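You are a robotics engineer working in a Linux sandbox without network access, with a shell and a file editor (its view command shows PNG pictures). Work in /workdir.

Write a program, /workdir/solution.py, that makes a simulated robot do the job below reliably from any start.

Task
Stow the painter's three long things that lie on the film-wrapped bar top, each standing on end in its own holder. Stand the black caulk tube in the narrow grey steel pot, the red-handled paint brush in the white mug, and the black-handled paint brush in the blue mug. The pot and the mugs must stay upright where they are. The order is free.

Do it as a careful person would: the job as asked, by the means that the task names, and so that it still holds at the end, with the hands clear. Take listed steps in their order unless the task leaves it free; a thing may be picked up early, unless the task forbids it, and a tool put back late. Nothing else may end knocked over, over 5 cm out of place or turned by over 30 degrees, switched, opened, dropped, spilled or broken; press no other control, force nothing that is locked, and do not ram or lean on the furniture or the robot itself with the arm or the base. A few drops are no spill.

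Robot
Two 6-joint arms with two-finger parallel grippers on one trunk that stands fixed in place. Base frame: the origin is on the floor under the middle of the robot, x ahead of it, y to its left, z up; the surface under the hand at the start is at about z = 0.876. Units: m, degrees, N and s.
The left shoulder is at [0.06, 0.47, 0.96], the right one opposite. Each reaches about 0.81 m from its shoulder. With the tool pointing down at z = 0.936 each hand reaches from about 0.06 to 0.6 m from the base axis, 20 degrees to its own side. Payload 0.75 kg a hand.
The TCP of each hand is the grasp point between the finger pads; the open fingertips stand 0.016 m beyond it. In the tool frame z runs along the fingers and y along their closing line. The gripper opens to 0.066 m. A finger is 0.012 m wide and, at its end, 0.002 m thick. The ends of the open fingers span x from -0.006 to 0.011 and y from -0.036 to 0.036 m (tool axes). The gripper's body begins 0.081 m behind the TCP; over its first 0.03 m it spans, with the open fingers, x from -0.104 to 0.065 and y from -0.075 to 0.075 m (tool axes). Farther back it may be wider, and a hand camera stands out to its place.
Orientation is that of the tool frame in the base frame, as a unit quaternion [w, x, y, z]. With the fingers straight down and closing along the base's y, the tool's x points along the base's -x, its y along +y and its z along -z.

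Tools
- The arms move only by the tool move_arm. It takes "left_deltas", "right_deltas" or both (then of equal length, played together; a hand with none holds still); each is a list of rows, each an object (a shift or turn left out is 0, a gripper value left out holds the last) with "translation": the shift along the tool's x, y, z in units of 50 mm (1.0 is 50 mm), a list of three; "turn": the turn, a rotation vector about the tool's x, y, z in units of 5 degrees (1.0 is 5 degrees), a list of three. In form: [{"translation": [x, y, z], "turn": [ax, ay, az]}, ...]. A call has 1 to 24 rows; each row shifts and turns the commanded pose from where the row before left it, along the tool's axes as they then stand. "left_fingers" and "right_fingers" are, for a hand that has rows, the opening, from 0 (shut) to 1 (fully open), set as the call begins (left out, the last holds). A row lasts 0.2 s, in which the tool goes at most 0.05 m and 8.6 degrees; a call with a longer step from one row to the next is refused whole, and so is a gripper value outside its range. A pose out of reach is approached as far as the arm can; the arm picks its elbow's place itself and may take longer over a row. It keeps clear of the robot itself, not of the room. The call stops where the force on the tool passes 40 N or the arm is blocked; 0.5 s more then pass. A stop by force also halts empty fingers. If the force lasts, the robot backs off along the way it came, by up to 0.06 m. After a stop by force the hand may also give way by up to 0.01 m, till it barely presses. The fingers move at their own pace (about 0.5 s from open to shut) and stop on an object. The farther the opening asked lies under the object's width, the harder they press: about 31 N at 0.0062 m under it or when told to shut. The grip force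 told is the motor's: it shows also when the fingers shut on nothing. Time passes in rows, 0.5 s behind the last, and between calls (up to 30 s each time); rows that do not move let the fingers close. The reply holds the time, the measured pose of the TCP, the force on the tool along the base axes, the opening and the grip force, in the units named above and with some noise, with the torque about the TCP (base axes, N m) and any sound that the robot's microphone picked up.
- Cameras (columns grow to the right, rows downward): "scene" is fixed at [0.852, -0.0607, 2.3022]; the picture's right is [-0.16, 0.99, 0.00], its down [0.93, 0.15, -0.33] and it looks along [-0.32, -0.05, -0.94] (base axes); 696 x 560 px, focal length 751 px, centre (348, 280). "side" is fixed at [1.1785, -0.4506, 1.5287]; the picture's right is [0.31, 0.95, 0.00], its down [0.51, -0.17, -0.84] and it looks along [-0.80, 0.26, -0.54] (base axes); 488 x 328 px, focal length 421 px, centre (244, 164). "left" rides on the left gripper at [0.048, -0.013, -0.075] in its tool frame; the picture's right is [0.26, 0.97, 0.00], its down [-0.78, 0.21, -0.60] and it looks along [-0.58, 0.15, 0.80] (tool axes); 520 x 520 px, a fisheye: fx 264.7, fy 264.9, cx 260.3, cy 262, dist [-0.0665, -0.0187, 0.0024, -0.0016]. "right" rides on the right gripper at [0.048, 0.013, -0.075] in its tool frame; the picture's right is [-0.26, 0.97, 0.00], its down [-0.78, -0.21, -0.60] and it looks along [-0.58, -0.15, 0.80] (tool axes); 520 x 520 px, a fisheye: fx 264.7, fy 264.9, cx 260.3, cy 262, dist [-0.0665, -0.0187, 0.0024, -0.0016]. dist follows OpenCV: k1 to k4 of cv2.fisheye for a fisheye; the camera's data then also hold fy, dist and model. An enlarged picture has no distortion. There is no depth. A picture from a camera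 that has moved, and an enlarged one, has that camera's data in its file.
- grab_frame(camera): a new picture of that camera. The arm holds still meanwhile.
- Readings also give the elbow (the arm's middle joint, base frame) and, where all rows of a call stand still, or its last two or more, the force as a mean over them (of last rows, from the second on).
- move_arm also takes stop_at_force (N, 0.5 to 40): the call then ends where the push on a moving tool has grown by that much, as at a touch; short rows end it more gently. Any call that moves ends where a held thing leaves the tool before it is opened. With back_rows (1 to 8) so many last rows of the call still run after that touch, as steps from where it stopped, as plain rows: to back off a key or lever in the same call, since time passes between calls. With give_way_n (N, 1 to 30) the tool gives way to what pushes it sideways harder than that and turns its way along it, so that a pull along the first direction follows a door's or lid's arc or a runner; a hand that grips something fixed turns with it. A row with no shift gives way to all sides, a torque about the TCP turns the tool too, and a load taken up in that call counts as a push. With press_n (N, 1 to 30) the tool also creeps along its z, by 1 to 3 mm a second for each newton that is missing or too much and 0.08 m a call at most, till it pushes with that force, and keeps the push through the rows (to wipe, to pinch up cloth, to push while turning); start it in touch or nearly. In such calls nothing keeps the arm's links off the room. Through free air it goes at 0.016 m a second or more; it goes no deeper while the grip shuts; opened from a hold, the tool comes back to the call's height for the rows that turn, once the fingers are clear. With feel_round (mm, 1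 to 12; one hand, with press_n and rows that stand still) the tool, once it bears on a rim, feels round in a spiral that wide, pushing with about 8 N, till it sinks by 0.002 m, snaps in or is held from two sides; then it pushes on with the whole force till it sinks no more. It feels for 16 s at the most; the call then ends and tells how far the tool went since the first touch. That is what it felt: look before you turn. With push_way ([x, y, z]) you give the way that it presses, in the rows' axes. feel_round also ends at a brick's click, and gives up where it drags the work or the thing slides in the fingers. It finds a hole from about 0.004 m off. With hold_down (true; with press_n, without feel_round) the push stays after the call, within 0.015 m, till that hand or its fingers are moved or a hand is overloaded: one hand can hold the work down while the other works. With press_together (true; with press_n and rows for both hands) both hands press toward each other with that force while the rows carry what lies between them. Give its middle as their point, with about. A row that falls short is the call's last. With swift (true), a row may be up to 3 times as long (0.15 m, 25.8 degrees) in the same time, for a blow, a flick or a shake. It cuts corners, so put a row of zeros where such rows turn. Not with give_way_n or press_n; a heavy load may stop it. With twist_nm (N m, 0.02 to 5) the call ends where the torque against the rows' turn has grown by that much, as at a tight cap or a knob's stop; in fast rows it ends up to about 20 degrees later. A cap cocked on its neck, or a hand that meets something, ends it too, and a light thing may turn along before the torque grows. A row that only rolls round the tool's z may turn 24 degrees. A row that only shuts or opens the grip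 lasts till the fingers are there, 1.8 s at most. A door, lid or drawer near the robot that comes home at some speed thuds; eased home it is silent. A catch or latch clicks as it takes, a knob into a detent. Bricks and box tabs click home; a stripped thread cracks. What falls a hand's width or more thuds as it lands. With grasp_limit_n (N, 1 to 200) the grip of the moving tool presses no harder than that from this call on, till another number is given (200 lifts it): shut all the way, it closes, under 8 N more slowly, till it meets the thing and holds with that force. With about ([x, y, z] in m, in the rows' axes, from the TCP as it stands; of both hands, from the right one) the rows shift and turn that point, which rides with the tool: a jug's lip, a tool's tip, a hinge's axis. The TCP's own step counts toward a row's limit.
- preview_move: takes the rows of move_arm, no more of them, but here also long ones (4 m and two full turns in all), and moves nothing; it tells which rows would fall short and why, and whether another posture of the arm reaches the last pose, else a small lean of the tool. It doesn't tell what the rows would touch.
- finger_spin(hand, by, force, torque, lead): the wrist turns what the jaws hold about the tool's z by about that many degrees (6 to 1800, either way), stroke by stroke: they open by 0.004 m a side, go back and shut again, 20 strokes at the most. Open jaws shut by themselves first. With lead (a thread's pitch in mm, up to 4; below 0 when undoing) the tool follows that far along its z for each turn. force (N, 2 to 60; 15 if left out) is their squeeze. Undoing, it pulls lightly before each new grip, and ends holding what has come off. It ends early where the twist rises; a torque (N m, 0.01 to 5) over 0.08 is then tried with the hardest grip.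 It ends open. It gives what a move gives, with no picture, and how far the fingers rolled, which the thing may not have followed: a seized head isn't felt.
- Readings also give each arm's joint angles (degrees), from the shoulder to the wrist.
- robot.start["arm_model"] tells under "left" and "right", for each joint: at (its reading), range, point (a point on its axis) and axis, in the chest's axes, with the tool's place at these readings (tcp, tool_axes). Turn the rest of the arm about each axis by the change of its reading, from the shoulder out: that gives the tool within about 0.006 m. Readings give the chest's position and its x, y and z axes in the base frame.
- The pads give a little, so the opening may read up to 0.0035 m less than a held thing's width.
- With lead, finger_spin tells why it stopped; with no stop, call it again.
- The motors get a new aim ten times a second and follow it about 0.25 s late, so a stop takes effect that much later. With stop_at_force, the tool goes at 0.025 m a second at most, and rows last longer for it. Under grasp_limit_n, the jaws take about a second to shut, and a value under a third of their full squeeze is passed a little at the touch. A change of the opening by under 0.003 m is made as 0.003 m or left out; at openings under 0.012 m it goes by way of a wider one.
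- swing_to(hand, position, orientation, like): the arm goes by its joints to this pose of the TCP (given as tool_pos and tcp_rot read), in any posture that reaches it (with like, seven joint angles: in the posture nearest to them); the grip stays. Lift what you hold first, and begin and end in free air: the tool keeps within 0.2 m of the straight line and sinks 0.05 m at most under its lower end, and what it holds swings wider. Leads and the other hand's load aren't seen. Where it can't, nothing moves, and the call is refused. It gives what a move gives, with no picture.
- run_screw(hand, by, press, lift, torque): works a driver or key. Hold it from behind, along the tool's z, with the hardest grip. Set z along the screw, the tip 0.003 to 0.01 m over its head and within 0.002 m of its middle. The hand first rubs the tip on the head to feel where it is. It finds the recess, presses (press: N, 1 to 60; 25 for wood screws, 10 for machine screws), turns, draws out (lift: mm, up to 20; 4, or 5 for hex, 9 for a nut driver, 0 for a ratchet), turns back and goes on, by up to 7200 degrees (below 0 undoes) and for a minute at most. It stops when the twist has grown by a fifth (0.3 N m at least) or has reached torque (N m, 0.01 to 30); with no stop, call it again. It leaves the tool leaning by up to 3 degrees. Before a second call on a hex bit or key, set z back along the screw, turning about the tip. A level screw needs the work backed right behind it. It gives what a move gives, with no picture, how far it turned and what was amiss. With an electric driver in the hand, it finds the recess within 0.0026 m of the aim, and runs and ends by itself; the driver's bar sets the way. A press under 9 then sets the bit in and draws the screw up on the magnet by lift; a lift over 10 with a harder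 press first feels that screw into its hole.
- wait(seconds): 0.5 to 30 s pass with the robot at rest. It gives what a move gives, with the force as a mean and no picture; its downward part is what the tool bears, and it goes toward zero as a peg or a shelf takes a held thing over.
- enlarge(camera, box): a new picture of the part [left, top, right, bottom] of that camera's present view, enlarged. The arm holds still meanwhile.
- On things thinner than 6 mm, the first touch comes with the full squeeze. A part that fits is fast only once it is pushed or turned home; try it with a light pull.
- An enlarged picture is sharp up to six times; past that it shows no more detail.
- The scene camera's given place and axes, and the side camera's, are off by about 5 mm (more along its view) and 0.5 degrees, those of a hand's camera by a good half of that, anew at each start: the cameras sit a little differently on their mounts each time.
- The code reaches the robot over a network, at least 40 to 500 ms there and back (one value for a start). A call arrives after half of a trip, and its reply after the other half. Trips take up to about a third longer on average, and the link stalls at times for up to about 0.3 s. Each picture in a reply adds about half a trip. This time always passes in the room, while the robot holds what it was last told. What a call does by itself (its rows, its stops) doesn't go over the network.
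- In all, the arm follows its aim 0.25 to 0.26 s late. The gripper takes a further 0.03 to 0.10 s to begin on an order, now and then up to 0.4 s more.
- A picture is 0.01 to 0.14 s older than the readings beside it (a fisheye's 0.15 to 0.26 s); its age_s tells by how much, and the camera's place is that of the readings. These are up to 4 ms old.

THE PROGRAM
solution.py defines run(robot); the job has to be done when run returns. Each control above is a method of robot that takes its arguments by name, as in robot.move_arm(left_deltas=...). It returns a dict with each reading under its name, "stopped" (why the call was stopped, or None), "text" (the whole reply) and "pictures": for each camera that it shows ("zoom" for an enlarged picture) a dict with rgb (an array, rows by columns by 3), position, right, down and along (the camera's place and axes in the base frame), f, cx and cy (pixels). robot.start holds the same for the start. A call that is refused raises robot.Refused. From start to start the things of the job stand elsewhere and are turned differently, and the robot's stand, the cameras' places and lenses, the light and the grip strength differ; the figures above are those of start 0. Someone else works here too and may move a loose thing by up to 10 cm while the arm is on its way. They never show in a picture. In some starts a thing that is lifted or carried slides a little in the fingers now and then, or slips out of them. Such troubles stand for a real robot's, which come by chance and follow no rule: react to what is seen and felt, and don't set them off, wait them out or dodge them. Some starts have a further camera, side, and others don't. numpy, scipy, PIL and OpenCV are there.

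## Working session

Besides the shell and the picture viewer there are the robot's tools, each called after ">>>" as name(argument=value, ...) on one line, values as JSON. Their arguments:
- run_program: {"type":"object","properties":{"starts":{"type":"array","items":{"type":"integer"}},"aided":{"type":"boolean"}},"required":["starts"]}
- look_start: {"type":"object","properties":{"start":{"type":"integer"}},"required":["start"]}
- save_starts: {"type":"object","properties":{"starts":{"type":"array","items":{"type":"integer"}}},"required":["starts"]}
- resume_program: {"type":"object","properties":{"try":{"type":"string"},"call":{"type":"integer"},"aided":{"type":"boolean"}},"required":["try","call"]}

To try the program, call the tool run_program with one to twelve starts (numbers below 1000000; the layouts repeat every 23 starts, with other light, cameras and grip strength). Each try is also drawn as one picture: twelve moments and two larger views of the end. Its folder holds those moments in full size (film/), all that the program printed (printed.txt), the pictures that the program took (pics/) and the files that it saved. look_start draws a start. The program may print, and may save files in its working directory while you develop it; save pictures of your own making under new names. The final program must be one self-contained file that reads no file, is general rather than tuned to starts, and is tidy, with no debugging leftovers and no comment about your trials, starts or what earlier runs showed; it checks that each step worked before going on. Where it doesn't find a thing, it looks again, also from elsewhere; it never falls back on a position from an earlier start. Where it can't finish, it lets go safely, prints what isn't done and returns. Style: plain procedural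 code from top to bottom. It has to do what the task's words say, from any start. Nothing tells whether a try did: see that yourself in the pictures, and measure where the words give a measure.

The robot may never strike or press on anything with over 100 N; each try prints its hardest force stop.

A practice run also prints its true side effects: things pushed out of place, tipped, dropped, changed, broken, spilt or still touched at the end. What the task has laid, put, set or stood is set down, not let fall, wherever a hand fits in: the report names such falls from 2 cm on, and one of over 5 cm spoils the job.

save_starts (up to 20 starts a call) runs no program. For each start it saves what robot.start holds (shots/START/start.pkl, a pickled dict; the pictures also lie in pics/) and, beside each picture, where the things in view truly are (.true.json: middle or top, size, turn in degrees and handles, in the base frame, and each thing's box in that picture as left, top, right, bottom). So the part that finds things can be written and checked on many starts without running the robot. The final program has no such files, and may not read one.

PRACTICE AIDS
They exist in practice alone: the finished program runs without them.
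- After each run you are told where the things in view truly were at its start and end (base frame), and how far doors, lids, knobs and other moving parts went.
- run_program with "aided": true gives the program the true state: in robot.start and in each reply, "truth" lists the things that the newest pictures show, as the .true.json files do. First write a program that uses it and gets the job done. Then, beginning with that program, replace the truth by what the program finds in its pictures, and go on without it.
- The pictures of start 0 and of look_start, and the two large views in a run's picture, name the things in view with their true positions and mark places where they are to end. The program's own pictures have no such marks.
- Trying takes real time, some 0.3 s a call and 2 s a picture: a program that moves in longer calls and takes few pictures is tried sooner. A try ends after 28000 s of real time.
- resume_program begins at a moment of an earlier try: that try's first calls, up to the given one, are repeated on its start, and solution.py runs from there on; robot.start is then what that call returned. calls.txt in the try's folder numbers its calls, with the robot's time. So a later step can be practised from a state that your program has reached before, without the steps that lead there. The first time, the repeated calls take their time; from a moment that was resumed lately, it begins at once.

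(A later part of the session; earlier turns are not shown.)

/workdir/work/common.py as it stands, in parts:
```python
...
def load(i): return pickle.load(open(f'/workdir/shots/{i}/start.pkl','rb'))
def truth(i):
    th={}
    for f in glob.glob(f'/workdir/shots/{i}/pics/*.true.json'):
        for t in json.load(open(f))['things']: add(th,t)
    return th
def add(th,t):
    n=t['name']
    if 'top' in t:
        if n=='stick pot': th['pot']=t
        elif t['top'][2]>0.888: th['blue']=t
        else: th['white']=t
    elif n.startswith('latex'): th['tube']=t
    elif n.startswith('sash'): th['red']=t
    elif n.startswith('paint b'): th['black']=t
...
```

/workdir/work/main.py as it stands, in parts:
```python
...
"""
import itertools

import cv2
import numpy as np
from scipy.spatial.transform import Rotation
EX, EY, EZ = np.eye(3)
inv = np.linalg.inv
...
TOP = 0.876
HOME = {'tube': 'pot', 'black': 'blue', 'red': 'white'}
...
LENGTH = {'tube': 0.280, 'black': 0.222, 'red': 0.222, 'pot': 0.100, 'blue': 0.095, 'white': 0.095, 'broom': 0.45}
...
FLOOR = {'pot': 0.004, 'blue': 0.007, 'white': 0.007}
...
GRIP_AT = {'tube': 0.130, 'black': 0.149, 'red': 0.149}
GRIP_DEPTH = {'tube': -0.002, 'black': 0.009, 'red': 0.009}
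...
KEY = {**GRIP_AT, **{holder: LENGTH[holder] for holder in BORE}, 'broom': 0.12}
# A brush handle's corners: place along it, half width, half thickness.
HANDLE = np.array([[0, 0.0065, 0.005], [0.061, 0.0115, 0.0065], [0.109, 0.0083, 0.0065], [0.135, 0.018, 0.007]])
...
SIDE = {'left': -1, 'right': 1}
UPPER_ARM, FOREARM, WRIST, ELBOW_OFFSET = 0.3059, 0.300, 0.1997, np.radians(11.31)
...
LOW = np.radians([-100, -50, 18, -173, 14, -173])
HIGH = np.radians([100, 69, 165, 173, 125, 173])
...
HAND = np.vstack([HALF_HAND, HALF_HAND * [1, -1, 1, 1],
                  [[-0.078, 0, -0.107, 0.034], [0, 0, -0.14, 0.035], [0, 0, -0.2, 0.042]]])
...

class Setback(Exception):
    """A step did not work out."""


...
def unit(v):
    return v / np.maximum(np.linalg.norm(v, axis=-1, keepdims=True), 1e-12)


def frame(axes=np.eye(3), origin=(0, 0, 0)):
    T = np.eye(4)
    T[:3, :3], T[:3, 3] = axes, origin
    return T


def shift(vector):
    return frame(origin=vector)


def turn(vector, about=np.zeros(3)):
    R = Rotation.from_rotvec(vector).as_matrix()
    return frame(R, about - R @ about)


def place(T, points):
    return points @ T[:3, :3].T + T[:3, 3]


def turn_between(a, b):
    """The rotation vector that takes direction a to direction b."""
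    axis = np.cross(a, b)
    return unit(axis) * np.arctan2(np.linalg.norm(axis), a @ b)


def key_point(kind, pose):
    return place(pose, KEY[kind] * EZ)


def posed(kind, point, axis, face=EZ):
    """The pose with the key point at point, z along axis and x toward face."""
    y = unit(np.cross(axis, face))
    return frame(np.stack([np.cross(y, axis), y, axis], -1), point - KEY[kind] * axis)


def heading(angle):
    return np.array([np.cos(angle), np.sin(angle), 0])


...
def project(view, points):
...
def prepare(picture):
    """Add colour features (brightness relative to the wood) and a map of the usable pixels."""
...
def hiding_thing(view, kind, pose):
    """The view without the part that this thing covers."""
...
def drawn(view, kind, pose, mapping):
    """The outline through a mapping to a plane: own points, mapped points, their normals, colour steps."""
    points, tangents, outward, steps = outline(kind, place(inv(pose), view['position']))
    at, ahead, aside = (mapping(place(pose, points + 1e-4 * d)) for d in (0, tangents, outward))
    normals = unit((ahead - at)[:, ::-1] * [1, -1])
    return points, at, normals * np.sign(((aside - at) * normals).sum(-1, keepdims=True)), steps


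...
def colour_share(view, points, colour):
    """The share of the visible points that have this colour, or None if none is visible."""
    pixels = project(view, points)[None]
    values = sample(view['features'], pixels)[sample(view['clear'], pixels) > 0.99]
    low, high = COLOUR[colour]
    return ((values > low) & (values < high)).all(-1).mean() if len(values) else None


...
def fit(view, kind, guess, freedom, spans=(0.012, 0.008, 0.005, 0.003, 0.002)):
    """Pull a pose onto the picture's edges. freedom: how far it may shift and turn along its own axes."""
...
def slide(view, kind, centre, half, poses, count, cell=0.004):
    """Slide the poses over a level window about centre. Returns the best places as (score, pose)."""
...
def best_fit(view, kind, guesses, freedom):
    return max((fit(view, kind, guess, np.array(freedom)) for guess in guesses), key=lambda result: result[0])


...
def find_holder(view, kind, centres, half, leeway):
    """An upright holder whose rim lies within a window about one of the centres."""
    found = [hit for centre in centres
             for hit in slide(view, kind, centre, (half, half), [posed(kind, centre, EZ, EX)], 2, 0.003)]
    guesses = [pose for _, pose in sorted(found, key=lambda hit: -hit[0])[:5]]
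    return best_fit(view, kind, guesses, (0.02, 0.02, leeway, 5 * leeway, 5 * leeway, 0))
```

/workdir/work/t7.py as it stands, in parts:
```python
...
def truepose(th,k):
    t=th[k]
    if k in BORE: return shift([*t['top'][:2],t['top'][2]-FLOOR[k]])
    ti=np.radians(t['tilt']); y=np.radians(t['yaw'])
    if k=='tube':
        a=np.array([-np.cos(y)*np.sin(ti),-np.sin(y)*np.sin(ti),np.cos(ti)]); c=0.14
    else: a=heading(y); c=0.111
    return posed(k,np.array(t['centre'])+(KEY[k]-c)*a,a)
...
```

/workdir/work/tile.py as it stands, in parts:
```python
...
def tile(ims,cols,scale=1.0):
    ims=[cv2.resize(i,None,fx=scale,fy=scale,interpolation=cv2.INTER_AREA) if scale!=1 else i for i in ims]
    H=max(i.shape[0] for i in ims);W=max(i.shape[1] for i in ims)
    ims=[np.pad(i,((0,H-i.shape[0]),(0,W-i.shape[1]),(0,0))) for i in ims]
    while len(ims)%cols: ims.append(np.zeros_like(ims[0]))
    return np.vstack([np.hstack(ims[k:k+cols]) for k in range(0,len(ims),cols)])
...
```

```bash
cd /workdir/work; python3 - <<'E'
s=open('main.py').read()
s=s.replace('''def frame(axes=np.eye(3), origin=(0, 0, 0)):
    T = np.eye(4)
    T[:3, :3], T[:3, 3] = axes, origin
    return T
''','''def frame(axes=np.eye(3), origin=(0, 0, 0)):
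    T = np.zeros(np.broadcast_shapes(np.shape(axes)[:-2], np.shape(origin)[:-1]) + (4, 4))
    T[..., :3, :3], T[..., :3, 3], T[..., 3, 3] = axes, origin, 1
    return T
''')
s=s.replace('''    return points @ T[:3, :3].T + T[:3, 3]
''','''    return points @ T[:3, :3].T + T[:3, 3]


def spin(axis, angles):
    """Rotation matrices about one axis, for an array of angles."""
    K, angles = np.cross(np.eye(3), axis), np.asarray(angles)[..., None, None]
    return np.eye(3) + np.sin(angles) * K + (1 - np.cos(angles)) * (K @ K)


def difference(a, b):
    """The shift and the rotation vector from pose a to pose b, in the axes of a."""
    step = inv(a) @ b
    return step[:3, 3], Rotation.from_matrix(step[:3, :3]).as_rotvec()
''')
s=s.replace('''# A brush handle's corners''','''# Each body as cylinders about its z axis: from, to, radius. A mug's handle may point any way.
BRUSH = ((0, 0.125, 0.012), (0.125, 0.222, 0.02))
MUG = ((0, 0.095, 0.039), (0.02, 0.08, 0.072))
BODY = {'tube': ((0, 0.212, 0.024), (0.212, 0.28, 0.007)), 'black': BRUSH, 'red': BRUSH,
        'pot': ((0, 0.1, 0.03),), 'blue': MUG, 'white': MUG, 'broom': ((-0.01, 0.5, 0.025),)}
# A brush handle's corners''')
s=s.replace('''import itertools

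''','''import itertools
from types import SimpleNamespace

''')
s+='''

def find_broom(view):
    """The broom whose handle leans in over the far edge of the bar."""
    guesses = []
    for y in (-0.4, 0, 0.4):
        centre = np.array([0.68, y, TOP + 0.09])
        poses = [posed('broom', centre, unit(heading(a) - 1.15 * EZ)) for a in np.radians(np.arange(-90, 91, 5))]
        guesses += [pose for _, pose in slide(view, 'broom', centre, (0.2, 0.2), poses, 2)]
    return best_fit(view, 'broom', guesses, (0.015, 0.015, 0.015, 0.1, 0.1, 0))


# ---------------------------------------------------------------- the arms

def shoulder(hand):
    return np.array([0.06, -0.47 * SIDE[hand], 0.96])


def forward(hand, q):
    """The tool's poses and the elbow's places for an array of joint angles."""
    base = spin(EZ, SIDE[hand] * q[..., 0])
    elbow = shoulder(hand) + UPPER_ARM * (base @ spin(EY, q[..., 1] + ELBOW_OFFSET))[..., 2]
    fore = base @ spin(EY, q[..., 1] + q[..., 2])
    R = fore @ spin(EZ, SIDE[hand] * q[..., 3]) @ spin(EY, q[..., 4]) @ spin(EZ, SIDE[hand] * q[..., 5])
    return frame(R, elbow + FOREARM * fore[..., 2] + WRIST * R[..., 2]), elbow


def inverse(hand, T):
    """The joint angles for an array of tool poses. A pose out of reach gives a straight elbow."""
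    w = T[..., :3, 3] - WRIST * T[..., :3, 2] - shoulder(hand)
    d = np.clip(np.linalg.norm(w, axis=-1), 0.05, UPPER_ARM + FOREARM - 1e-6)
    swing, pitch = np.arctan2(w[..., 1], w[..., 0]), np.arctan2(np.hypot(w[..., 0], w[..., 1]), w[..., 2])
    upper = pitch - np.arccos((UPPER_ARM ** 2 + d * d - FOREARM ** 2) / (2 * UPPER_ARM * d)) - ELBOW_OFFSET
    fore = pitch + np.arccos((FOREARM ** 2 + d * d - UPPER_ARM ** 2) / (2 * FOREARM * d))
    M = np.swapaxes(spin(EZ, swing) @ spin(EY, fore), -1, -2) @ T[..., :3, :3]
    return np.stack([SIDE[hand] * swing, upper, fore - upper, SIDE[hand] * np.arctan2(M[..., 1, 2], M[..., 0, 2]),
                     np.arccos(np.clip(M[..., 2, 2], -1, 1)), SIDE[hand] * np.arctan2(M[..., 2, 1], -M[..., 2, 0])], -1)


def slack(q):
    """How far each joint is from its limits. The wrist bends less with the gripper's motor on the inside."""
    room = np.minimum(q - LOW, HIGH - q)
    room[..., 4] = np.minimum(room[..., 4], HIGH[4] - 0.45 * np.maximum(-np.cos(q[..., 5]), 0) - q[..., 4])
    return room


def tool_pose(job, hand):
    w, x, y, z = job.now[hand + '_tcp_rot']
    return frame(Rotation.from_quat([x, y, z, w]).as_matrix(), job.now[hand + '_tool_pos'])


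def joint_angles(job, hand):
    return np.radians(np.delete(job.now[hand + '_joint angles'], 2))


def links(job, hand):
    """The arm as it stands, as cylinders: start, end, radius."""
    tool, elbow = forward(hand, joint_angles(job, hand))
    wrist, tip, motor, camera = place(tool, np.array([[0, 0, -WRIST], [0, 0, 0.02], [-0.115, 0, -0.1], [0.07, 0, -0.1]]))
    return [(shoulder(hand), elbow, 0.05), (elbow, wrist, 0.045), (wrist, tip, 0.045), (motor, camera, 0.04),
            (*place(tool, np.array([[0, -0.08, -0.085], [0, 0.08, -0.085]])), 0.035)]


# ---------------------------------------------------------------- planning

def obstacles(job, hand, but=()):
    """What the hand has to keep clear of, as cylinders: start, end, radius."""
    found = [(*place(pose, np.outer((z0, z1), EZ)), radius)
             for kind, pose in job.poses.items() if kind not in but for z0, z1, radius in BODY[kind]]
    for other in SIDE:
        found.append((shoulder(other) - 0.15 * EZ, shoulder(other) + 0.03 * EZ, 0.075))
        if other != hand:
            found += [(a, b, radius + 0.02) for a, b, radius in links(job, other)]
    return found


def load_balls(kind, grip):
    """Balls in the tool frame that cover a held thing."""
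    return np.array([[*place(inv(grip), z * EZ), radius] for z0, z1, radius in BODY[kind]
                     for z in np.linspace(z0 + radius / 2, z1 - radius / 2, int((z1 - z0) / 0.03) + 1)])


def carried(tools, balls):
    return balls[:, :3] @ np.swapaxes(tools[..., :3, :3], -1, -2) + tools[..., None, :3, 3]


def clearance(centres, radii, cylinders):
    """The least gap between the balls and the cylinders."""
    least = np.full(centres.shape[:-1], 1.0)
    for a, b, radius in cylinders:
        d, length = centres - a, np.linalg.norm(b - a)
        along = d @ (b - a) / length
        out = np.sqrt(np.maximum(np.einsum('...i,...i', d, d) - along ** 2, 0)) - radius
        beyond = np.abs(along - length / 2) - length / 2
        gap = np.hypot(np.maximum(out, 0), np.maximum(beyond, 0)) + np.minimum(np.maximum(out, beyond), 0)
        least = np.minimum(least, gap)
    return (least - radii).min(-1)


def straying(job, centres, radii):
    """How far the balls reach into unknown room: past the outermost things on the bar, or behind the arms."""
    ys = [key_point(kind, pose)[1] for kind, pose in job.poses.items()] or [0]
    past = np.maximum(min(ys) - 0.04 - centres[..., 1], centres[..., 1] - max(ys) - 0.07) + radii
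    return np.maximum(np.minimum(past, centres[..., 0] + radii - 0.45), radii - centres[..., 0]).clip(0).max(-1)


def hazard(job, hand, q, cylinders, load=None):
    """For an array of postures: a cost for strain and closeness, the least gap and the least joint slack."""
    tools, elbow = forward(hand, q)
    balls = HAND if load is None else np.vstack([HAND, load])
    wrist = tools[..., :3, 3] - WRIST * tools[..., :3, 2]
    centres = np.concatenate([carried(tools, balls), np.stack([elbow, (elbow + wrist) / 2], -2)], -2)
    radii = np.append(balls[:, 3], (0.045, 0.04))
    gap = clearance(centres[..., :-2, :], radii[:-2], cylinders)
    gap = np.minimum(gap, clearance(centres[..., -1:, :], radii[-1:], cylinders))
    gap = np.minimum(gap, (centres[..., 2] - radii).min(-1) - TOP + 0.02 * (load is None))
    room = slack(q)
    strain = np.exp(-np.maximum(room / np.radians([5, 4, 12, 6, 7, 6]), -3)).sum(-1)
    cost = strain + 3 * np.exp(-np.maximum(gap, -0.04) / 0.013) + (straying(job, centres, radii) / 0.02) ** 2
    return cost, gap, room.min(-1)


def sequence_cost(job, hand, tools, cylinders):
    """The cost of sequences of tool poses (second last array axes) that straight moves will join."""
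    q = inverse(hand, tools)
    cost, gap, room = hazard(job, hand, q, cylinders)
    jump = np.abs(np.diff(q, axis=-2)).max((-1, -2))
    return np.where((room.min(-1) > 0) & (gap.min(-1) > 0) & (jump < 1), cost.mean(-1) + jump ** 2, np.inf)


def grip_for(kind, tilt):
    """The tool's pose in the thing's frame, with the fingers tilted toward its foot."""
    return frame(np.stack([EZ, EY, -EX], -1), GRIP_AT[kind] * EZ) @ turn(-tilt * EY) @ shift(-GRIP_DEPTH[kind] * EZ)


def raised(hand, tool, height):
    """The tool's pose that much higher, leaning away from the shoulder where the reach calls for it."""
    tool = shift(height * EZ) @ tool
    axis = unit(np.cross(tool[:3, 3] - shoulder(hand), EZ))
    leaning = np.array([turn(axis * lean, tool[:3, 3]) @ tool for lean in np.radians(np.arange(0, 36, 3))])
    return leaning[np.argmax(np.minimum(inverse(hand, leaning)[:, 2], np.radians(36)))]


def pick_cost(job, hand, kind, pose, grip):
    tools = np.array([raised(hand, pose @ grip, height) for height in (LOOK, LOOK / 2, 0)])
    leaned = np.linalg.norm(difference(tools[-1], pose @ grip)[1])
    return sequence_cost(job, hand, tools, obstacles(job, hand, [kind])) + 8 * leaned


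def seat_for(kind, azimuth, lean):
    """The thing's pose in its holder's frame: the hand comes from azimuth, and the thing leans toward it."""
    face = heading(azimuth)
    axis = np.cos(lean) * EZ + np.sin(lean) * face
    return posed(kind, FLOOR[HOME[kind]] * EZ + 0.03 * lean * face + KEY[kind] * axis, axis, face)


def best_seat(job, hand, kind, grip):
    """The cheapest way to stand a thing, gripped like this, in its holder: cost and seat."""
    holder = HOME[kind]
    leans = [0] if kind == 'tube' else np.radians([10, -10])
    seats = np.array([seat_for(kind, a, lean) for a in np.radians(np.arange(0, 360, 4)) for lean in leans])
    seated = shift(job.poses[holder][:3, 3]) @ seats @ grip
    tools = np.stack([shift((LENGTH[holder] + HOVER) * EZ) @ seated, shift(0.06 * EZ) @ seated, seated,
                      seated @ shift(-BACK_OFF * EZ)], 1)
    cost = sequence_cost(job, hand, tools, obstacles(job, hand, [kind, holder]))
    cost += 0.3 * (seated[:, 2, 2] > -0.05)
    return cost.min(), seats[cost.argmin()]


def best_grip(job, kind, pose):
    """The cheapest way to take a thing lying at pose to its holder: cost, hand and grip."""
    options = []
    for hand, tilt in itertools.product(SIDE, TILTS):
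        grip = grip_for(kind, np.radians(tilt))
        cost = pick_cost(job, hand, kind, pose, grip) + ((tilt - 15) / 20) ** 2
        if np.isfinite(cost):
            cost += best_seat(job, hand, kind, grip)[0]
        options.append((cost, hand, grip))
    return min(options, key=lambda option: option[0])


def route(job, hand, goal, load=None, but=()):
    """Tool poses along a smooth curve of the joints that keeps clear of everything."""
    start, end = joint_angles(job, hand), inverse(hand, goal)
    cylinders, rng = obstacles(job, hand, but), np.random.default_rng(0)

    def curves(bends, count):
        t = np.linspace(0, 1, count)[:, None]
        return start + t * (end - start) + sum(4 * t ** (k + 1) * (1 - t) ** (3 - k) * bends[:, None, k] for k in range(3))

    def costs(bends):
        q = curves(bends, 24)
        tips = forward(hand, q)[0][..., :3, 3]
        cost = hazard(job, hand, q, cylinders, load)[0]
        cost = cost.mean(-1) + 0.3 * cost[:, 3:-3].max(-1) + 0.05 * 23 * (np.diff(q, axis=1) ** 2).sum((1, 2))
        cost += 2 * np.linalg.norm(np.diff(tips, axis=1), axis=-1).sum(-1)
        if load is not None:
            cost += (((tips[:, [0, -1], 0].min() - 0.02 - tips[..., 0]).clip(0) / 0.05) ** 2).mean(-1)
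        return cost

    elite, spread = np.zeros((1, 3, 6)), np.tile([0.6, 0.6, 0.8, 1.0, 0.8, 1.0], (3, 1))
    for _ in range(10):
        bends = np.vstack([elite, elite.mean(0) + spread * rng.standard_normal((160, 3, 6))])
        elite = bends[np.argsort(costs(bends))[:16]]
        spread = 0.4 * spread + 0.6 * elite.std(0)
    q = curves(elite[:1], 300)[0]
    _, gap, room = hazard(job, hand, q, cylinders, load)
    if gap.min() < min(0.01, gap[0] - 0.004, gap[-1] - 0.004) or room.min() < min(0, room[0]) - 0.03:
        raise Setback('no clear way for the %s arm' % hand)
    return forward(hand, q)[0]
'''
s=s.replace('''

class Setback''','''
# Tilts of the grip (degrees), height of the first look at a thing, height of its foot over the rim
# before it goes in, and how far the hand draws back after letting go.
TILTS, LOOK, HOVER, BACK_OFF = (-5, 5, 15, 25), 0.11, 0.04, 0.07


class Setback''')
open('main.py','w').write(s)
c=open('common.py').read().replace("if n=='stick pot'","if 'pot' in n")
open('common.py','w').write(c)
E
cat > t9.py <<'E'
from common import load, truth
from main import *
from t7 import truepose
import sys,time
def fake(hand,q,now):
    T,_=forward(hand,q); x,y,z,w=Rotation.from_matrix(T[:3,:3]).as_quat()
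    now[hand+'_tcp_rot']=[w,x,y,z]; now[hand+'_tool_pos']=T[:3,3]; now[hand+'_joint angles']=np.insert(np.degrees(q),2,0)
def parkpose(hand):
    s=SIDE[hand]; return frame(spin(EZ,s*np.radians(60))@np.diag([-1.,1,-1]),[0.14,-0.2*s,1.1])
def world(i):
    th=truth(i)
    for j in (i+23,i-23):
        if 0<=j<40: th={**truth(j),**th}
    P={k:truepose(th,k) for k in th}
    o=np.array(th['tube']['centre'])-[0.49,-0.241,0]; o[2]=0
    a=np.array([0.574,0.25,1.057])+o; ax=unit(np.array([1.21,0.115,0.31])-[0.574,0.25,1.057])
    P['broom']=posed('broom',a+0.12*ax,ax)
    if 'white' not in P: P['white']=shift(o+[0.49,0.307,TOP])
    return P,o
if __name__=='__main__':
  for i in range(int(sys.argv[1]),int(sys.argv[2])):
    P,o=world(i); job=SimpleNamespace(now={},poses=P)
    for h in SIDE: fake(h,inverse(h,parkpose(h)),job.now)
    wall=[(np.array([x,-0.53,0.8])+o,np.array([x,-0.53,2])+o,0.03) for x in (0.6,0.64,0.68)]
    for k in HOME:
        if HOME[k] not in P: print(i,k,'no holder'); continue
        t=time.time()
        c,h,g=best_grip(job,k,P[k])
        if not np.isfinite(c): print(i,k,'INFEASIBLE'); continue
        c2,seat=best_seat(job,h,k,g)
        tilt=np.degrees(np.arcsin(-g[2,2])); az=np.degrees(np.arctan2(seat[1,0],seat[0,0])); lean=np.degrees(np.arcsin(-seat[2,0]))
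        s=f'{i:2d} {k:5s} {h:5s} c {c:4.1f} (seat {c2:.1f}) tilt {tilt:3.0f} az {az:4.0f} lean {lean:3.0f}'
        try:
            r1=route(job,h,raised(h,P[k]@g,LOOK)); 
            fake(h,inverse(h,raised(h,P[k]@g,0.04)),job.now)
            seated=P[HOME[k]]@seat@g; hov=shift((LENGTH[HOME[k]]+HOVER)*EZ)@seated
            load_=load_balls(k,g)
            r2=route(job,h,hov,load_,[k]); q=inverse(h,r2)
            _,gap,room=hazard(job,h,q,obstacles(job,h,[k]),load_)
            B=np.vstack([HAND,load_])
            wg=min(clearance(carried(r2,B),B[:,3],wall).min(),clearance(carried(seated,HAND),HAND[:,3],wall),clearance(carried(r1,HAND),HAND[:,3],wall).min())
            s+=f' | gap {gap[0]*1000:.0f} {gap[40:-40].min()*1000:.0f} {gap[-1]*1000:.0f} wall {wg*1000:.0f} room {np.degrees(room.min()):.0f} x {r2[:,0,3].min():.2f} z {r2[:,2,3].max():.2f} q {np.degrees(q[0]).round().astype(int)} {np.degrees(q[-1]).round().astype(int)}'
            P[k]=P[HOME[k]]@seat
            fake(h,inverse(h,seated@shift(-BACK_OFF*EZ)),job.now)
            r3=route(job,h,parkpose(h))
        except Setback as e: s+=' !! '+str(e)
        fake(h,inverse(h,parkpose(h)),job.now)
        print(s,round(time.time()-t,1),flush=True)
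E
export OMP_NUM_THREADS=1; (python3 t9.py 0 12 > o1.txt 2>&1 & python3 t9.py 12 23 > o2.txt 2>&1; wait); cat o1.txt o2.txt
```

```text
 0 tube  right c  0.2 (seat 0.1) tilt  15 az  104 lean  -0 | gap 40 56 32 wall 52 room 37 x 0.49 z 1.15 q [ 10  18  90  19  70 -86] [ 14  11  87 -75  88 -82] 1.8
 0 black right c  0.6 (seat 0.1) tilt  15 az -104 lean  10 | gap -27 60 41 wall 290 room 32 x 0.40 z 1.19 q [ 57  37  59 -13  77  59] [22 35 51 81 54 99] 1.8
 0 red   left  c  0.2 (seat 0.1) tilt  15 az -140 lean -10 | gap 21 56 41 wall 604 room 33 x 0.38 z 1.17 q [ 55  33  65 -13  74  58] [ 53  -3  95 -65  92 -87] 1.9
 1 tube  right c  0.2 (seat 0.1) tilt  15 az  132 lean  -0 | gap 40 80 32 wall 60 room 42 x 0.49 z 1.15 q [ 22  24  81  18  69 -73] [ 25  27  63 -74  74 -95] 1.9
 1 black left  c  0.6 (seat 0.1) tilt  15 az  180 lean  10 | gap -27 52 41 wall 380 room 37 x 0.40 z 1.18 q [ 54  29  72 -13  71  58] [ 54  32  57 -83  54 -96] 2.0
 1 red   left  c  0.2 (seat 0.1) tilt  15 az -144 lean  10 | gap 20 48 41 wall 596 room 38 x 0.38 z 1.17 q [ 48  17  91 -12  62  53] [ 52   6  97 -86  87 -77] 1.9
 2 tube  right c  0.2 (seat 0.1) tilt  15 az  136 lean  -0 | gap 40 84 32 wall 68 room 34 x 0.49 z 1.15 q [ 22  24  81  18  69 -73] [  24   33   52  -72   70 -101] 1.9
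 2 black left  c  0.6 (seat 0.1) tilt  15 az  180 lean  10 | gap -27 52 41 wall 380 room 37 x 0.40 z 1.18 q [ 54  29  72 -13  71  58] [ 54  32  57 -83  54 -96] 1.9
 2 red   left  c  0.2 (seat 0.1) tilt  15 az -144 lean  10 | gap 20 48 41 wall 596 room 38 x 0.38 z 1.17 q [ 48  17  91 -12  62  53] [ 52   6  97 -86  87 -77] 1.9
 3 tube  right c  0.2 (seat 0.1) tilt  15 az  116 lean  -0 | gap 38 59 32 wall 82 room 34 x 0.48 z 1.15 q [ 22  24  81  18  69 -73] [ 30   6  94 -75  91 -80] 1.8
 3 black left  c  0.6 (seat 0.1) tilt  15 az  180 lean  10 | gap -27 52 41 wall 380 room 37 x 0.40 z 1.18 q [ 54  29  72 -13  71  58] [ 54  32  57 -83  54 -96] 1.9
 3 red   left  c  0.2 (seat 0.1) tilt  15 az -144 lean  10 | gap 20 48 41 wall 596 room 38 x 0.38 z 1.17 q [ 48  17  91 -12  62  53] [ 52   6  97 -86  87 -77] 1.8
 4 tube  right c  0.8 (seat 0.1) tilt  15 az  140 lean  -0 | gap 9 68 32 wall 138 room 36 x 0.49 z 1.16 q [ 33  33  65  16  72 -61] [ 47  27  62 -75  87 -91] 1.7
 4 black left  c  0.5 (seat 0.1) tilt  15 az -164 lean  10 !! no clear way for the left arm 1.1
 4 red   left  c  0.6 (seat 0.1) tilt  15 az -136 lean  10 | gap 21 53 41 wall 588 room 41 x 0.40 z 1.17 q [ 37   5 108 -11  56  43] [ 41  -1 106 -86  84 -75] 1.6
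 5 tube  right c  0.8 (seat 0.1) tilt   5 az  120 lean  -0 | gap 9 61 32 wall 149 room 32 x 0.48 z 1.15 q [ 15  19  87   8  72 -78] [ 28  17  86 -86  87 -78] 1.6
 5 black right c  0.6 (seat 0.1) tilt  15 az -176 lean  10 | gap -27 63 41 wall 473 room 32 x 0.40 z 1.18 q [ 57  37  59 -13  77  59] [ 54  33  55 -82  50 -97] 1.7
 5 red   left  c  0.2 (seat 0.1) tilt  15 az -156 lean  10 | gap 21 50 41 wall 597 room 34 x 0.38 z 1.17 q [ 55  33  65 -13  74  58] [ 60  12  89 -86  83 -80] 1.9
 6 tube  right c  0.3 (seat 0.1) tilt  15 az  144 lean  -0 | gap 40 83 32 wall 75 room 30 x 0.49 z 1.15 q [ 33  33  65  16  72 -61] [  35   35   50  -73   73 -101] 1.7
 6 black left  c  0.5 (seat 0.1) tilt  15 az -164 lean  10 !! no clear way for the left arm 1.3
 6 red   left  c  0.6 (seat 0.1) tilt  15 az -140 lean  10 | gap 20 48 41 wall 588 room 40 x 0.40 z 1.17 q [ 37   5 108 -11  56  42] [ 41  -4 109 -87  80 -75] 1.7
 7 tube  right c  0.3 (seat 0.1) tilt  15 az  148 lean  -0 | gap 40 94 32 wall 50 room 36 x 0.49 z 1.15 q [ 33  33  65  16  72 -61] [  31   32   54  -72   65 -101] 1.8
 7 black left  c  0.9 (seat 0.1) tilt   5 az -172 lean -10 | gap 38 59 41 wall 395 room 8 x 0.41 z 1.18 q [ 52  47  38  -3  96 145] [  42   30   53  -66   54 -111] 1.9
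7 red INFEASIBLE
 8 tube  right c  0.2 (seat 0.1) tilt  15 az  136 lean  -0 | gap 40 50 32 wall 65 room 36 x 0.49 z 1.15 q [ 33  33  65  16  72 -61] [ 38  26  65 -75  82 -92] 1.8
 8 black left  c  0.5 (seat 0.1) tilt  15 az -164 lean  10 !! no clear way for the left arm 1.3
 8 red   left  c  0.6 (seat 0.1) tilt  15 az -140 lean  10 | gap 21 48 41 wall 588 room 40 x 0.40 z 1.17 q [ 37   5 108 -11  56  43] [ 41  -4 109 -87  80 -75] 1.8
 9 tube  right c  0.4 (seat 0.1) tilt  15 az  132 lean  -0 | gap 36 54 32 wall 69 room 23 x 0.59 z 1.15 q [ 23  46  44  18  78 -70] [ 27  22  70 -75  75 -91] 1.8
 9 black left  c  0.5 (seat 0.2) tilt  15 az  180 lean  10 | gap 37 67 41 wall 396 room 22 x 0.51 z 1.18 q [ 38  46  42  11  79 -48] [  42   41   40  -73   44 -108] 1.8
 9 red   left  c  0.2 (seat 0.1) tilt  15 az -124 lean -10 | gap 20 56 41 wall 602 room 32 x 0.49 z 1.17 q [35 25 78 -9 65 38] [ 32   6  84 -65  88 -91] 1.7
10 tube  right c  0.3 (seat 0.1) tilt  15 az  140 lean  -0 | gap 34 61 32 wall 21 room 36 x 0.49 z 1.15 q [ 33  33  65  16  72 -61] [ 30  32  54 -73  72 -99] 1.8
10 black left  c  1.0 (seat 0.1) tilt   5 az -172 lean -10 | gap 31 49 41 wall 382 room 4 x 0.42 z 1.18 q [ 50  47  39  -2  99 152] [  42   30   53  -66   54 -111] 1.8
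10 red   left  c  0.2 (seat 0.1) tilt  15 az -132 lean  10 | gap 20 48 41 wall 588 room 37 x 0.40 z 1.17 q [ 37   5 108 -11  56  42] [ 42   2 102 -85  88 -76] 1.5
11 tube  right c  0.8 (seat 0.1) tilt   5 az  136 lean  -0 | gap 9 56 32 wall 140 room 38 x 0.48 z 1.15 q [ 31  31  68   7  77 -60] [ 43  23  76 -85  87 -82] 1.5
11 black left  c  0.5 (seat 0.1) tilt  15 az -172 lean  10 | gap -27 75 41 wall 412 room 40 x 0.40 z 1.18 q [ 51  21  85 -13  65  55] [ 52  29  62 -85  60 -92] 1.5
11 red   left  c  0.2 (seat 0.1) tilt  15 az -140 lean  10 | gap 20 49 41 wall 603 room 39 x 0.40 z 1.17 q [ 43  11 100 -12  59  48] [ 47   2 102 -86  86 -76] 1.7
12 tube  right c  0.8 (seat 0.1) tilt   5 az  132 lean  -0 | gap 9 48 32 wall 138 room 39 x 0.48 z 1.15 q [ 26  26  76   7  74 -66] [ 39  19  82 -86  86 -79] 1.9
12 black left  c  0.6 (seat 0.1) tilt  15 az  180 lean  10 | gap -27 52 41 wall 380 room 37 x 0.40 z 1.18 q [ 54  29  72 -13  71  58] [ 54  32  57 -83  54 -96] 1.9
12 red   left  c  0.2 (seat 0.1) tilt  15 az -144 lean  10 | gap 20 48 41 wall 596 room 38 x 0.38 z 1.17 q [ 48  17  91 -12  62  53] [ 52   6  97 -86  87 -77] 1.8
13 tube  right c  0.8 (seat 0.1) tilt   5 az  132 lean  -0 | gap 9 48 32 wall 138 room 39 x 0.48 z 1.15 q [ 26  26  76   7  74 -66] [ 39  19  82 -86  86 -79] 1.9
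13 black left  c  0.6 (seat 0.1) tilt  15 az  180 lean  10 | gap -27 52 41 wall 380 room 37 x 0.40 z 1.18 q [ 54  29  72 -13  71  58] [ 54  32  57 -83  54 -96] 2.0
13 red   left  c  0.2 (seat 0.1) tilt  15 az -144 lean  10 | gap 20 48 41 wall 596 room 38 x 0.38 z 1.17 q [ 48  17  91 -12  62  53] [ 52   6  97 -86  87 -77] 1.9
14 tube  right c  0.8 (seat 0.1) tilt   5 az  136 lean  -0 | gap 9 56 32 wall 140 room 38 x 0.48 z 1.15 q [ 31  31  68   7  77 -60] [ 43  23  76 -85  87 -82] 1.9
14 black left  c  0.5 (seat 0.1) tilt  15 az -172 lean  10 | gap -27 75 41 wall 412 room 40 x 0.40 z 1.18 q [ 51  21  85 -13  65  55] [ 52  29  62 -85  60 -92] 1.9
14 red   left  c  0.2 (seat 0.1) tilt  15 az -140 lean  10 | gap 21 48 41 wall 604 room 39 x 0.40 z 1.17 q [ 43  11 100 -12  59  48] [ 47   2 102 -86  86 -76] 1.8
15 tube  right c  0.2 (seat 0.1) tilt  15 az  124 lean  -0 | gap 40 66 32 wall 15 room 45 x 0.49 z 1.15 q [ 22  24  81  18  69 -73] [ 22  23  70 -75  78 -91] 1.8
15 black left  c  0.6 (seat 0.1) tilt  15 az  180 lean  10 | gap -27 52 41 wall 380 room 37 x 0.40 z 1.18 q [ 54  29  72 -13  71  58] [ 54  32  57 -83  54 -96] 1.9
15 red   left  c  0.2 (seat 0.1) tilt  15 az -144 lean  10 | gap 21 50 41 wall 591 room 38 x 0.38 z 1.17 q [ 48  17  91 -13  62  53] [ 52   6  97 -86  87 -77] 1.8
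16 tube  right c  0.2 (seat 0.1) tilt  15 az  132 lean  -0 | gap 40 54 32 wall 79 room 35 x 0.54 z 1.15 q [ 20  33  65  17  75 -73] [ 27  26  64 -75  75 -94] 1.8
16 black left  c  0.4 (seat 0.2) tilt  15 az  176 lean  10 | gap -27 73 41 wall 426 room 29 x 0.45 z 1.18 q [ 50  36  60 -12  75  52] [  48   37   47  -77   45 -103] 1.6
16 red   left  c  1.7 (seat 0.2) tilt   5 az -152 lean -10 | gap 18 54 41 wall 654 room 7 x 0.40 z 1.17 q [ 34  16  92  -1  76 166] [ 36  10  85 -76  64 -92] 1.6
17 tube  right c  0.8 (seat 0.1) tilt   5 az  132 lean  -0 | gap 9 48 32 wall 138 room 39 x 0.48 z 1.15 q [ 26  26  76   7  74 -66] [ 39  19  82 -86  86 -79] 1.6
17 black left  c  0.6 (seat 0.1) tilt  15 az  180 lean  10 | gap -27 52 41 wall 380 room 37 x 0.40 z 1.18 q [ 54  29  72 -13  71  58] [ 54  32  57 -83  54 -96] 1.7
17 red   left  c  0.2 (seat 0.1) tilt  15 az -144 lean  10 | gap 21 50 41 wall 591 room 38 x 0.38 z 1.17 q [ 48  17  91 -13  62  53] [ 52   6  97 -86  87 -77] 1.8
18 tube  right c  0.3 (seat 0.1) tilt  15 az  144 lean  -0 | gap 40 55 32 wall 62 room 33 x 0.49 z 1.15 q [ 33  33  65  16  72 -61] [  34   34   51  -72   72 -100] 1.8
18 black left  c  0.5 (seat 0.1) tilt  15 az -164 lean  10 !! no clear way for the left arm 1.3
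18 red   left  c  0.6 (seat 0.1) tilt  15 az -136 lean  10 | gap 21 53 41 wall 588 room 41 x 0.40 z 1.17 q [ 37   5 108 -11  56  43] [ 41  -1 106 -86  84 -75] 1.8
19 tube  right c  0.2 (seat 0.1) tilt  15 az  132 lean  -0 | gap 26 48 32 wall 18 room 36 x 0.49 z 1.15 q [ 33  33  65  16  72 -61] [ 33  23  70 -75  81 -90] 1.8
19 black left  c  1.2 (seat 0.1) tilt   5 az -172 lean -10 | gap 32 69 41 wall 409 room 10 x 0.46 z 1.18 q [ 44  45  42  -3  94 143] [  42   30   53  -66   54 -111] 1.8
19 red   left  c  2.4 (seat 0.2) tilt  -5 az -136 lean -10 | gap 18 55 41 wall 629 room 14 x 0.36 z 1.17 q [ 21  -4 119   2  60 159] [ 31   1 104 -89  75 -76] 1.8
20 tube  right c  0.4 (seat 0.1) tilt  15 az  132 lean  -0 | gap 34 56 32 wall 130 room 37 x 0.49 z 1.15 q [ 22  24  81  18  69 -73] [ 36  24  68 -75  84 -90] 1.8
20 black right c  0.5 (seat 0.4) tilt  15 az -112 lean  10 | gap 39 60 41 wall 295 room 17 x 0.38 z 1.17 q [ 48  24  81   9  63 -35] [ 34  44  35  66  37 116] 1.9
20 red   left  c  1.1 (seat 0.1) tilt  25 az -144 lean  10 | gap 15 47 41 wall 469 room 37 x 0.44 z 1.17 q [ 33  32  69  23  68 -68] [ 51   5  92 -75  85 -84] 1.7
21 tube  right c  0.2 (seat 0.1) tilt  15 az  136 lean  -0 | gap 40 65 32 wall 47 room 36 x 0.49 z 1.15 q [ 33  33  65  16  72 -61] [ 36  26  64 -75  80 -92] 1.8
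21 black left  c  0.5 (seat 0.1) tilt  15 az -164 lean  10 !! no clear way for the left arm 1.3
21 red   left  c  0.6 (seat 0.1) tilt  15 az -136 lean  10 | gap 21 53 41 wall 588 room 41 x 0.40 z 1.17 q [ 37   5 108 -11  56  43] [ 41  -1 106 -86  84 -75] 1.7
22 tube no holder
22 black left  c  0.5 (seat 0.1) tilt  15 az -164 lean  10 | gap -27 68 41 wall 429 room 42 x 0.40 z 1.18 q [ 46  14  95 -12  61  51] [ 50  27  65 -85  66 -90] 1.6
22 red   left  c  0.2 (seat 0.1) tilt  15 az -132 lean  10 | gap 20 50 41 wall 588 room 30 x 0.40 z 1.17 q [ 37   5 108 -11  56  42] [ 42   2 102 -85  88 -76] 1.4
```

```bash
cd /workdir/work; python3 - <<'E'
s=open('main.py').read()
s=s.replace('''# Each body as cylinders about its z axis: from, to, radius. A mug's handle may point any way.
BRUSH = ((0, 0.125, 0.012), (0.125, 0.222, 0.02))
MUG = ((0, 0.095, 0.039), (0.02, 0.08, 0.072))
BODY = {'tube': ((0, 0.212, 0.024), (0.212, 0.28, 0.007)), 'black': BRUSH, 'red': BRUSH,
        'pot': ((0, 0.1, 0.03),), 'blue': MUG, 'white': MUG, 'broom': ((-0.01, 0.5, 0.025),)}
''','''# Each body as cylinders along its z axis: from, to, radius, offset along x.
BRUSH = ((0, 0.125, 0.012, 0), (0.125, 0.222, 0.02, 0))
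MUG = ((0, 0.095, 0.039, 0), (0.015, 0.085, 0.024, 0.052))
BODY = {'tube': ((0, 0.212, 0.024, 0), (0.212, 0.28, 0.007, 0)), 'black': BRUSH, 'red': BRUSH,
        'pot': ((0, 0.1, 0.03, 0),), 'blue': MUG, 'white': MUG, 'broom': ((-0.01, 0.5, 0.025, 0),)}
''')
s=s.replace('''    found = [(*place(pose, np.outer((z0, z1), EZ)), radius)
             for kind, pose in job.poses.items() if kind not in but for z0, z1, radius in BODY[kind]]''','''    found = [(place(pose, x * EX + z0 * EZ), place(pose, x * EX + z1 * EZ), radius)
             for kind, pose in job.poses.items() if kind not in but for z0, z1, radius, x in BODY[kind]]''')
s=s.replace("for z0, z1, radius in BODY[kind]\n","for z0, z1, radius, _ in BODY[kind]\n")
s=s.replace('''def find_broom(view):''','''def with_handle(view, kind, pose):
    """A mug's pose, spun so that x points at its handle. A handle not seen is taken to be behind the mug."""
    view = hiding_thing(view, kind, pose)
    bow = np.array([[0.052 + 0.015 * np.cos(a), 0, 0.05 + 0.027 * np.sin(a)] for a in np.linspace(-2, 2, 15)])
    spun = [pose @ turn(a * EZ) for a in np.radians(np.arange(0, 360, 6))]
    shares = np.array([colour_share(view, place(p, bow), 'blue' if kind == 'blue' else 'pale') or 0 for p in spun])
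    shares = sum(np.roll(shares, k) for k in (-1, 0, 1)) / 3
    behind = [p[:3, 0] @ unit(p[:3, 3] - view['position']) for p in spun]
    return spun[np.argmax(shares if shares.max() > 0.35 else behind)]


def find_broom(view):''')
open('main.py','w').write(s)
E
cat > t10.py <<'E'
from common import load, truth
from main import *
from t9 import world
import sys,time
for i in range(int(sys.argv[1]),int(sys.argv[2])):
    P,o=world(i); th=truth(i); v=prepare(load(i)['pictures']['scene']); s=f'{i:2d} '
    d=0
    for k in ('blue','white'):
        sc,p=find_holder(v,k,[key_point(k,P[k])],0.04,0.003)
        p=with_handle(v,k,p)
        if k=='blue': d=(p[:3,3]-P[k][:3,3])*[1,1,0]
        a=np.degrees(np.arctan2(p[1,0],p[0,0]))
        if k in th:
            c=np.array(th[k]['centre'])-th[k]['top']; s+=f"{k} {sc:.2f} {a:5.0f} true {np.degrees(np.arctan2(c[1],c[0])):5.0f} | "
    t=time.time()
    sc,p=find_broom(v)
    s+=f"broom {sc:.2f} tip err {((p[:3,3]-d-P['broom'][:3,3])*1000).round()} ang {np.degrees(np.linalg.norm(turn_between(p[:3,2],P['broom'][:3,2]))):.0f} {time.time()-t:.1f}"
    print(s,flush=True)
E
python3 -c "
from common import *
print(truth(0)['blue'],truth(0)['white'])"
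export OMP_NUM_THREADS=1; (python3 t10.py 0 20 > o1.txt 2>&1 & python3 t10.py 20 40 > o2.txt 2>&1; wait); cat o1.txt o2.txt
```

```text
{'name': 'mug', 'top': [0.6, -0.04, 0.892], 'size': [0.051, 0.051], 'yaw': 0.0} {'name': 'mug', 'top': [0.388, 0.3, 0.883], 'size': [0.051, 0.051], 'yaw': -117.0}
Traceback (most recent call last):
  File "/workdir/work/t10.py", line 14, in <module>
    c=np.array(th[k]['centre'])-th[k]['top']; s+=f"{k} {sc:.2f} {a:5.0f} true {np.degrees(np.arctan2(c[1],c[0])):5.0f} | "
               ~~~~~^^^^^^^^^^
KeyError: 'centre'
Traceback (most recent call last):
  File "/workdir/work/t10.py", line 14, in <module>
    c=np.array(th[k]['centre'])-th[k]['top']; s+=f"{k} {sc:.2f} {a:5.0f} true {np.degrees(np.arctan2(c[1],c[0])):5.0f} | "
               ~~~~~^^^^^^^^^^
KeyError: 'centre'
```

```bash
cd /workdir/work; sed -i "s/c=np.array(th\[k\]\['centre'\])-th\[k\]\['top'\]; //; s/{np.degrees(np.arctan2(c\[1\],c\[0\])):5.0f}/{th[k]['yaw']:5.0f}/" t10.py
export OMP_NUM_THREADS=1; (python3 t10.py 0 20 > o1.txt 2>&1 & python3 t10.py 20 40 > o2.txt 2>&1; wait); cat o1.txt o2.txt
```

```text
 0 blue 0.79     0 true     0 | white 0.88  -114 true  -117 | broom 0.39 tip err [204. -93.  -1.] ang 1 0.3
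 1 blue 0.79    -0 true     0 | white 0.75    -0 true     0 | broom 0.63 tip err [ -6. -10.  -2.] ang 10 0.3
 2 blue 0.76    -0 true     0 | white 0.80    -0 true     0 | broom 0.63 tip err [-3. -6. -3.] ang 9 0.4
 3 blue 0.76    -0 true     0 | white 0.78     0 true     0 | broom 0.46 tip err [-0. -7. -0.] ang 9 0.4
 4 blue 0.81    -0 true     0 | white 0.74    -0 true     0 | broom 0.58 tip err [-3. -7. -3.] ang 11 0.3
 5 blue 0.81    -0 true     0 | white 0.81    -0 true     0 | broom 0.63 tip err [-3. -4. -6.] ang 7 0.3
 6 blue 0.81    -0 true     0 | broom 0.60 tip err [ -3. -10.  -2.] ang 10 0.4
 7 blue 0.80    -0 true     0 | broom 0.60 tip err [-3. -9.  0.] ang 9 0.3
 8 blue 0.73     0 true     0 | broom 0.57 tip err [-2. -6. -1.] ang 10 0.4
 9 blue 0.79    -0 true     0 | white 0.83   126 true   128 | broom 0.48 tip err [-4. -8. -3.] ang 8 0.3
10 blue 0.80     0 true     0 | white 0.81     0 true     0 | broom 0.59 tip err [-1. -9. -1.] ang 10 0.3
11 blue 0.80     0 true     0 | white 0.81    -0 true     0 | broom 0.58 tip err [-3. -3. -6.] ang 6 0.4
12 blue 0.79    -0 true     0 | white 0.76    -0 true     0 | broom 0.66 tip err [-2. -6. -6.] ang 9 0.4
13 blue 0.75    -0 true     0 | white 0.83     0 true     0 | broom 0.47 tip err [114. -39.  -3.] ang 2 0.4
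14 blue 0.82    -0 true     0 | broom 0.59 tip err [ -5. -11.  -1.] ang 11 0.4
15 blue 0.85    -0 true     0 | white 0.77    -0 true     0 | broom 0.62 tip err [-3. -7. -5.] ang 11 0.4
16 blue 0.75     0 true     0 | white 0.80     0 true     0 | broom 0.46 tip err [ -1. -11.   1.] ang 10 0.4
17 blue 0.75     0 true     0 | white 0.81     0 true     0 | broom 0.39 tip err [-2. -6.  1.] ang 9 0.4
18 blue 0.75     0 true     0 | white 0.80     0 true     0 | broom 0.63 tip err [-2. -6. -2.] ang 9 0.4
19 blue 0.79    -0 true     0 | white 0.74    -0 true     0 | broom 0.57 tip err [-3. -7. -3.] ang 7 0.4
20 blue 0.82    -0 true     0 | white 0.71    -0 true     0 | broom 0.68 tip err [-3. -7. -3.] ang 7 0.4
21 blue 0.75    -0 true     0 | white 0.68    -0 true     0 | broom 0.62 tip err [-5. -3. -3.] ang 8 0.4
22 blue 0.73    -0 true     0 | white 0.70     0 true     0 | broom 0.52 tip err [-1. -5. -3.] ang 9 0.4
23 blue 0.78    -0 true     0 | broom 0.61 tip err [-3. -4. -3.] ang 7 0.4
24 blue 0.76    -0 true     0 | broom 0.60 tip err [-5. -8. -1.] ang 9 0.4
25 blue 0.79    -0 true     0 | white 0.83    -0 true     0 | broom 0.55 tip err [-1. -9. -1.] ang 9 0.3
26 blue 0.73    -0 true     0 | white 0.84    -0 true     0 | broom 0.42 tip err [ 130. -146.   -3.] ang 61 0.4
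27 blue 0.78     0 true     0 | white 0.88     0 true     0 | broom 0.41 tip err [-0. -6.  2.] ang 10 0.3
28 blue 0.80    -0 true     0 | white 0.78    -0 true     0 | broom 0.60 tip err [-4. -6. -3.] ang 8 0.4
29 blue 0.77    -0 true     0 | broom 0.46 tip err [-1. -7.  1.] ang 10 0.3
30 blue 0.82    -0 true     0 | white 0.75    -0 true     0 | broom 0.67 tip err [-5. -5. -7.] ang 6 0.3
31 blue 0.85    -0 true     0 | broom 0.54 tip err [ -2. -11.   3.] ang 11 0.3
32 blue 0.78    -0 true     0 | white 0.77   126 true   128 | broom 0.68 tip err [-2. -3. -6.] ang 1 0.3
33 blue 0.81    -0 true     0 | white 0.74    -0 true     0 | broom 0.63 tip err [-5. -8. -0.] ang 9 0.4
34 blue 0.83     0 true     0 | white 0.76    -0 true     0 | broom 0.65 tip err [-6. -4. -1.] ang 5 0.4
35 blue 0.78     0 true     0 | white 0.86    -0 true     0 | broom 0.33 tip err [ 208. -142.   -1.] ang 3 0.4
36 blue 0.76     0 true     0 | white 0.79    -0 true     0 | broom 0.37 tip err [-2. -6.  2.] ang 10 0.4
37 blue 0.80    -0 true     0 | white 0.79    -0 true     0 | broom 0.58 tip err [-4. -5. -2.] ang 7 0.3
38 blue 0.82     0 true     0 | white 0.78    -0 true     0 | broom 0.59 tip err [-2. -9. -2.] ang 10 0.4
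39 blue 0.79     0 true     0 | white 0.78    -0 true     0 | broom 0.48 tip err [-3. -9. -2.] ang 11 0.4
```

```bash
cd /workdir/work; cat > ov.py <<'E'
from main import *
def overlay(v,items,scale=3,box=None,edges=False,span=0.003):
    im=cv2.resize(v['rgb'],None,fx=scale,fy=scale,interpolation=cv2.INTER_CUBIC)
    if 'clear' in v:
        m=cv2.resize(v['clear'],None,fx=scale,fy=scale,interpolation=cv2.INTER_NEAREST)<0.5
        im[m]=(im[m]*0.7+np.array([0,40,70])).astype(np.uint8)
    allp=[]
    for kind,pose,*c in items:
        _,at,n,_=drawn(v,kind,pose,lambda X:project(v,X))
        for a in at: cv2.circle(im,tuple(np.rint((a+0.5)*scale-0.5).astype(int).clip(-9999,9999).tolist()),2,c[0] if c else (0,255,0),-1)
        allp.append(at)
    if box=='auto':
        p=np.vstack(allp); c=(p.min(0)+p.max(0))/2; h=max((p.max(0)-p.min(0)).max()/2*1.2,20)
        M=np.array([[1,0,-(c[0]-h)*scale],[0,1,-(c[1]-h)*scale]]); im=cv2.warpAffine(im,M,(int(2*h*scale),)*2)
    return im
def sheet(ims,cols,size,path,labels=None):
    ims=[cv2.resize(i,(size,size),interpolation=cv2.INTER_AREA) for i in ims]
    if labels:
        for i,l in zip(ims,labels): cv2.putText(i,str(l),(4,16),0,0.5,(255,255,0),1)
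    while len(ims)%cols: ims.append(ims[0]*0)
    cv2.imwrite(path,np.vstack([np.hstack(ims[k:k+cols]) for k in range(0,len(ims),cols)])[...,::-1])
E
cat > t11.py <<'E'
from common import load, truth
from ov import *
from t9 import world
ims=[]
for i in (0,13,26,35,1,17,32,36):
    P,o=world(i); v=prepare(load(i)['pictures']['scene'])
    sc,p=find_holder(v,'blue',[key_point('blue',P['blue'])],0.04,0.003); d=(p[:3,3]-P['blue'][:3,3])*[1,1,0]
    sc,p=fit(v,'broom',shift(d)@P['broom'],np.array((0.015, 0.015, 0.015, 0.1, 0.1, 0)))
    print(i,sc,p[:3,3]-d-o,p[:3,2])
    ims.append(overlay(v,[('broom',p)],5,'auto'))
sheet(ims,4,420,'a.png')
E
python3 t11.py
```

```text
0 0.31226764030781445 [0.57208757 0.24544723 1.05249404] [ 0.64411606 -0.11975318 -0.75549565]
13 0.3578401389808446 [0.57145973 0.24852673 1.0421387 ] [ 0.64973391 -0.13066908 -0.74884674]
26 0.3925914676308999 [0.56844903 0.24628968 1.04594383] [ 0.65708965 -0.12265495 -0.74376673]
35 0.20193794899900336 [0.57005357 0.24843727 1.05072501] [ 0.65271635 -0.12380529 -0.74741797]
1 0.6382081204668543 [0.5713544  0.24955784 1.0443908 ] [ 0.65243296 -0.15288726 -0.74226459]
17 0.3470278229938484 [0.57061266 0.24782614 1.04870379] [ 0.64462357 -0.14229574 -0.75114072]
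32 0.6751051439767717 [0.57246448 0.24601133 1.05162083] [ 0.59551182 -0.02359416 -0.80299999]
36 0.3301566280867527 [0.57051507 0.24947582 1.04855757] [ 0.64536859 -0.13567661 -0.75172551]
```

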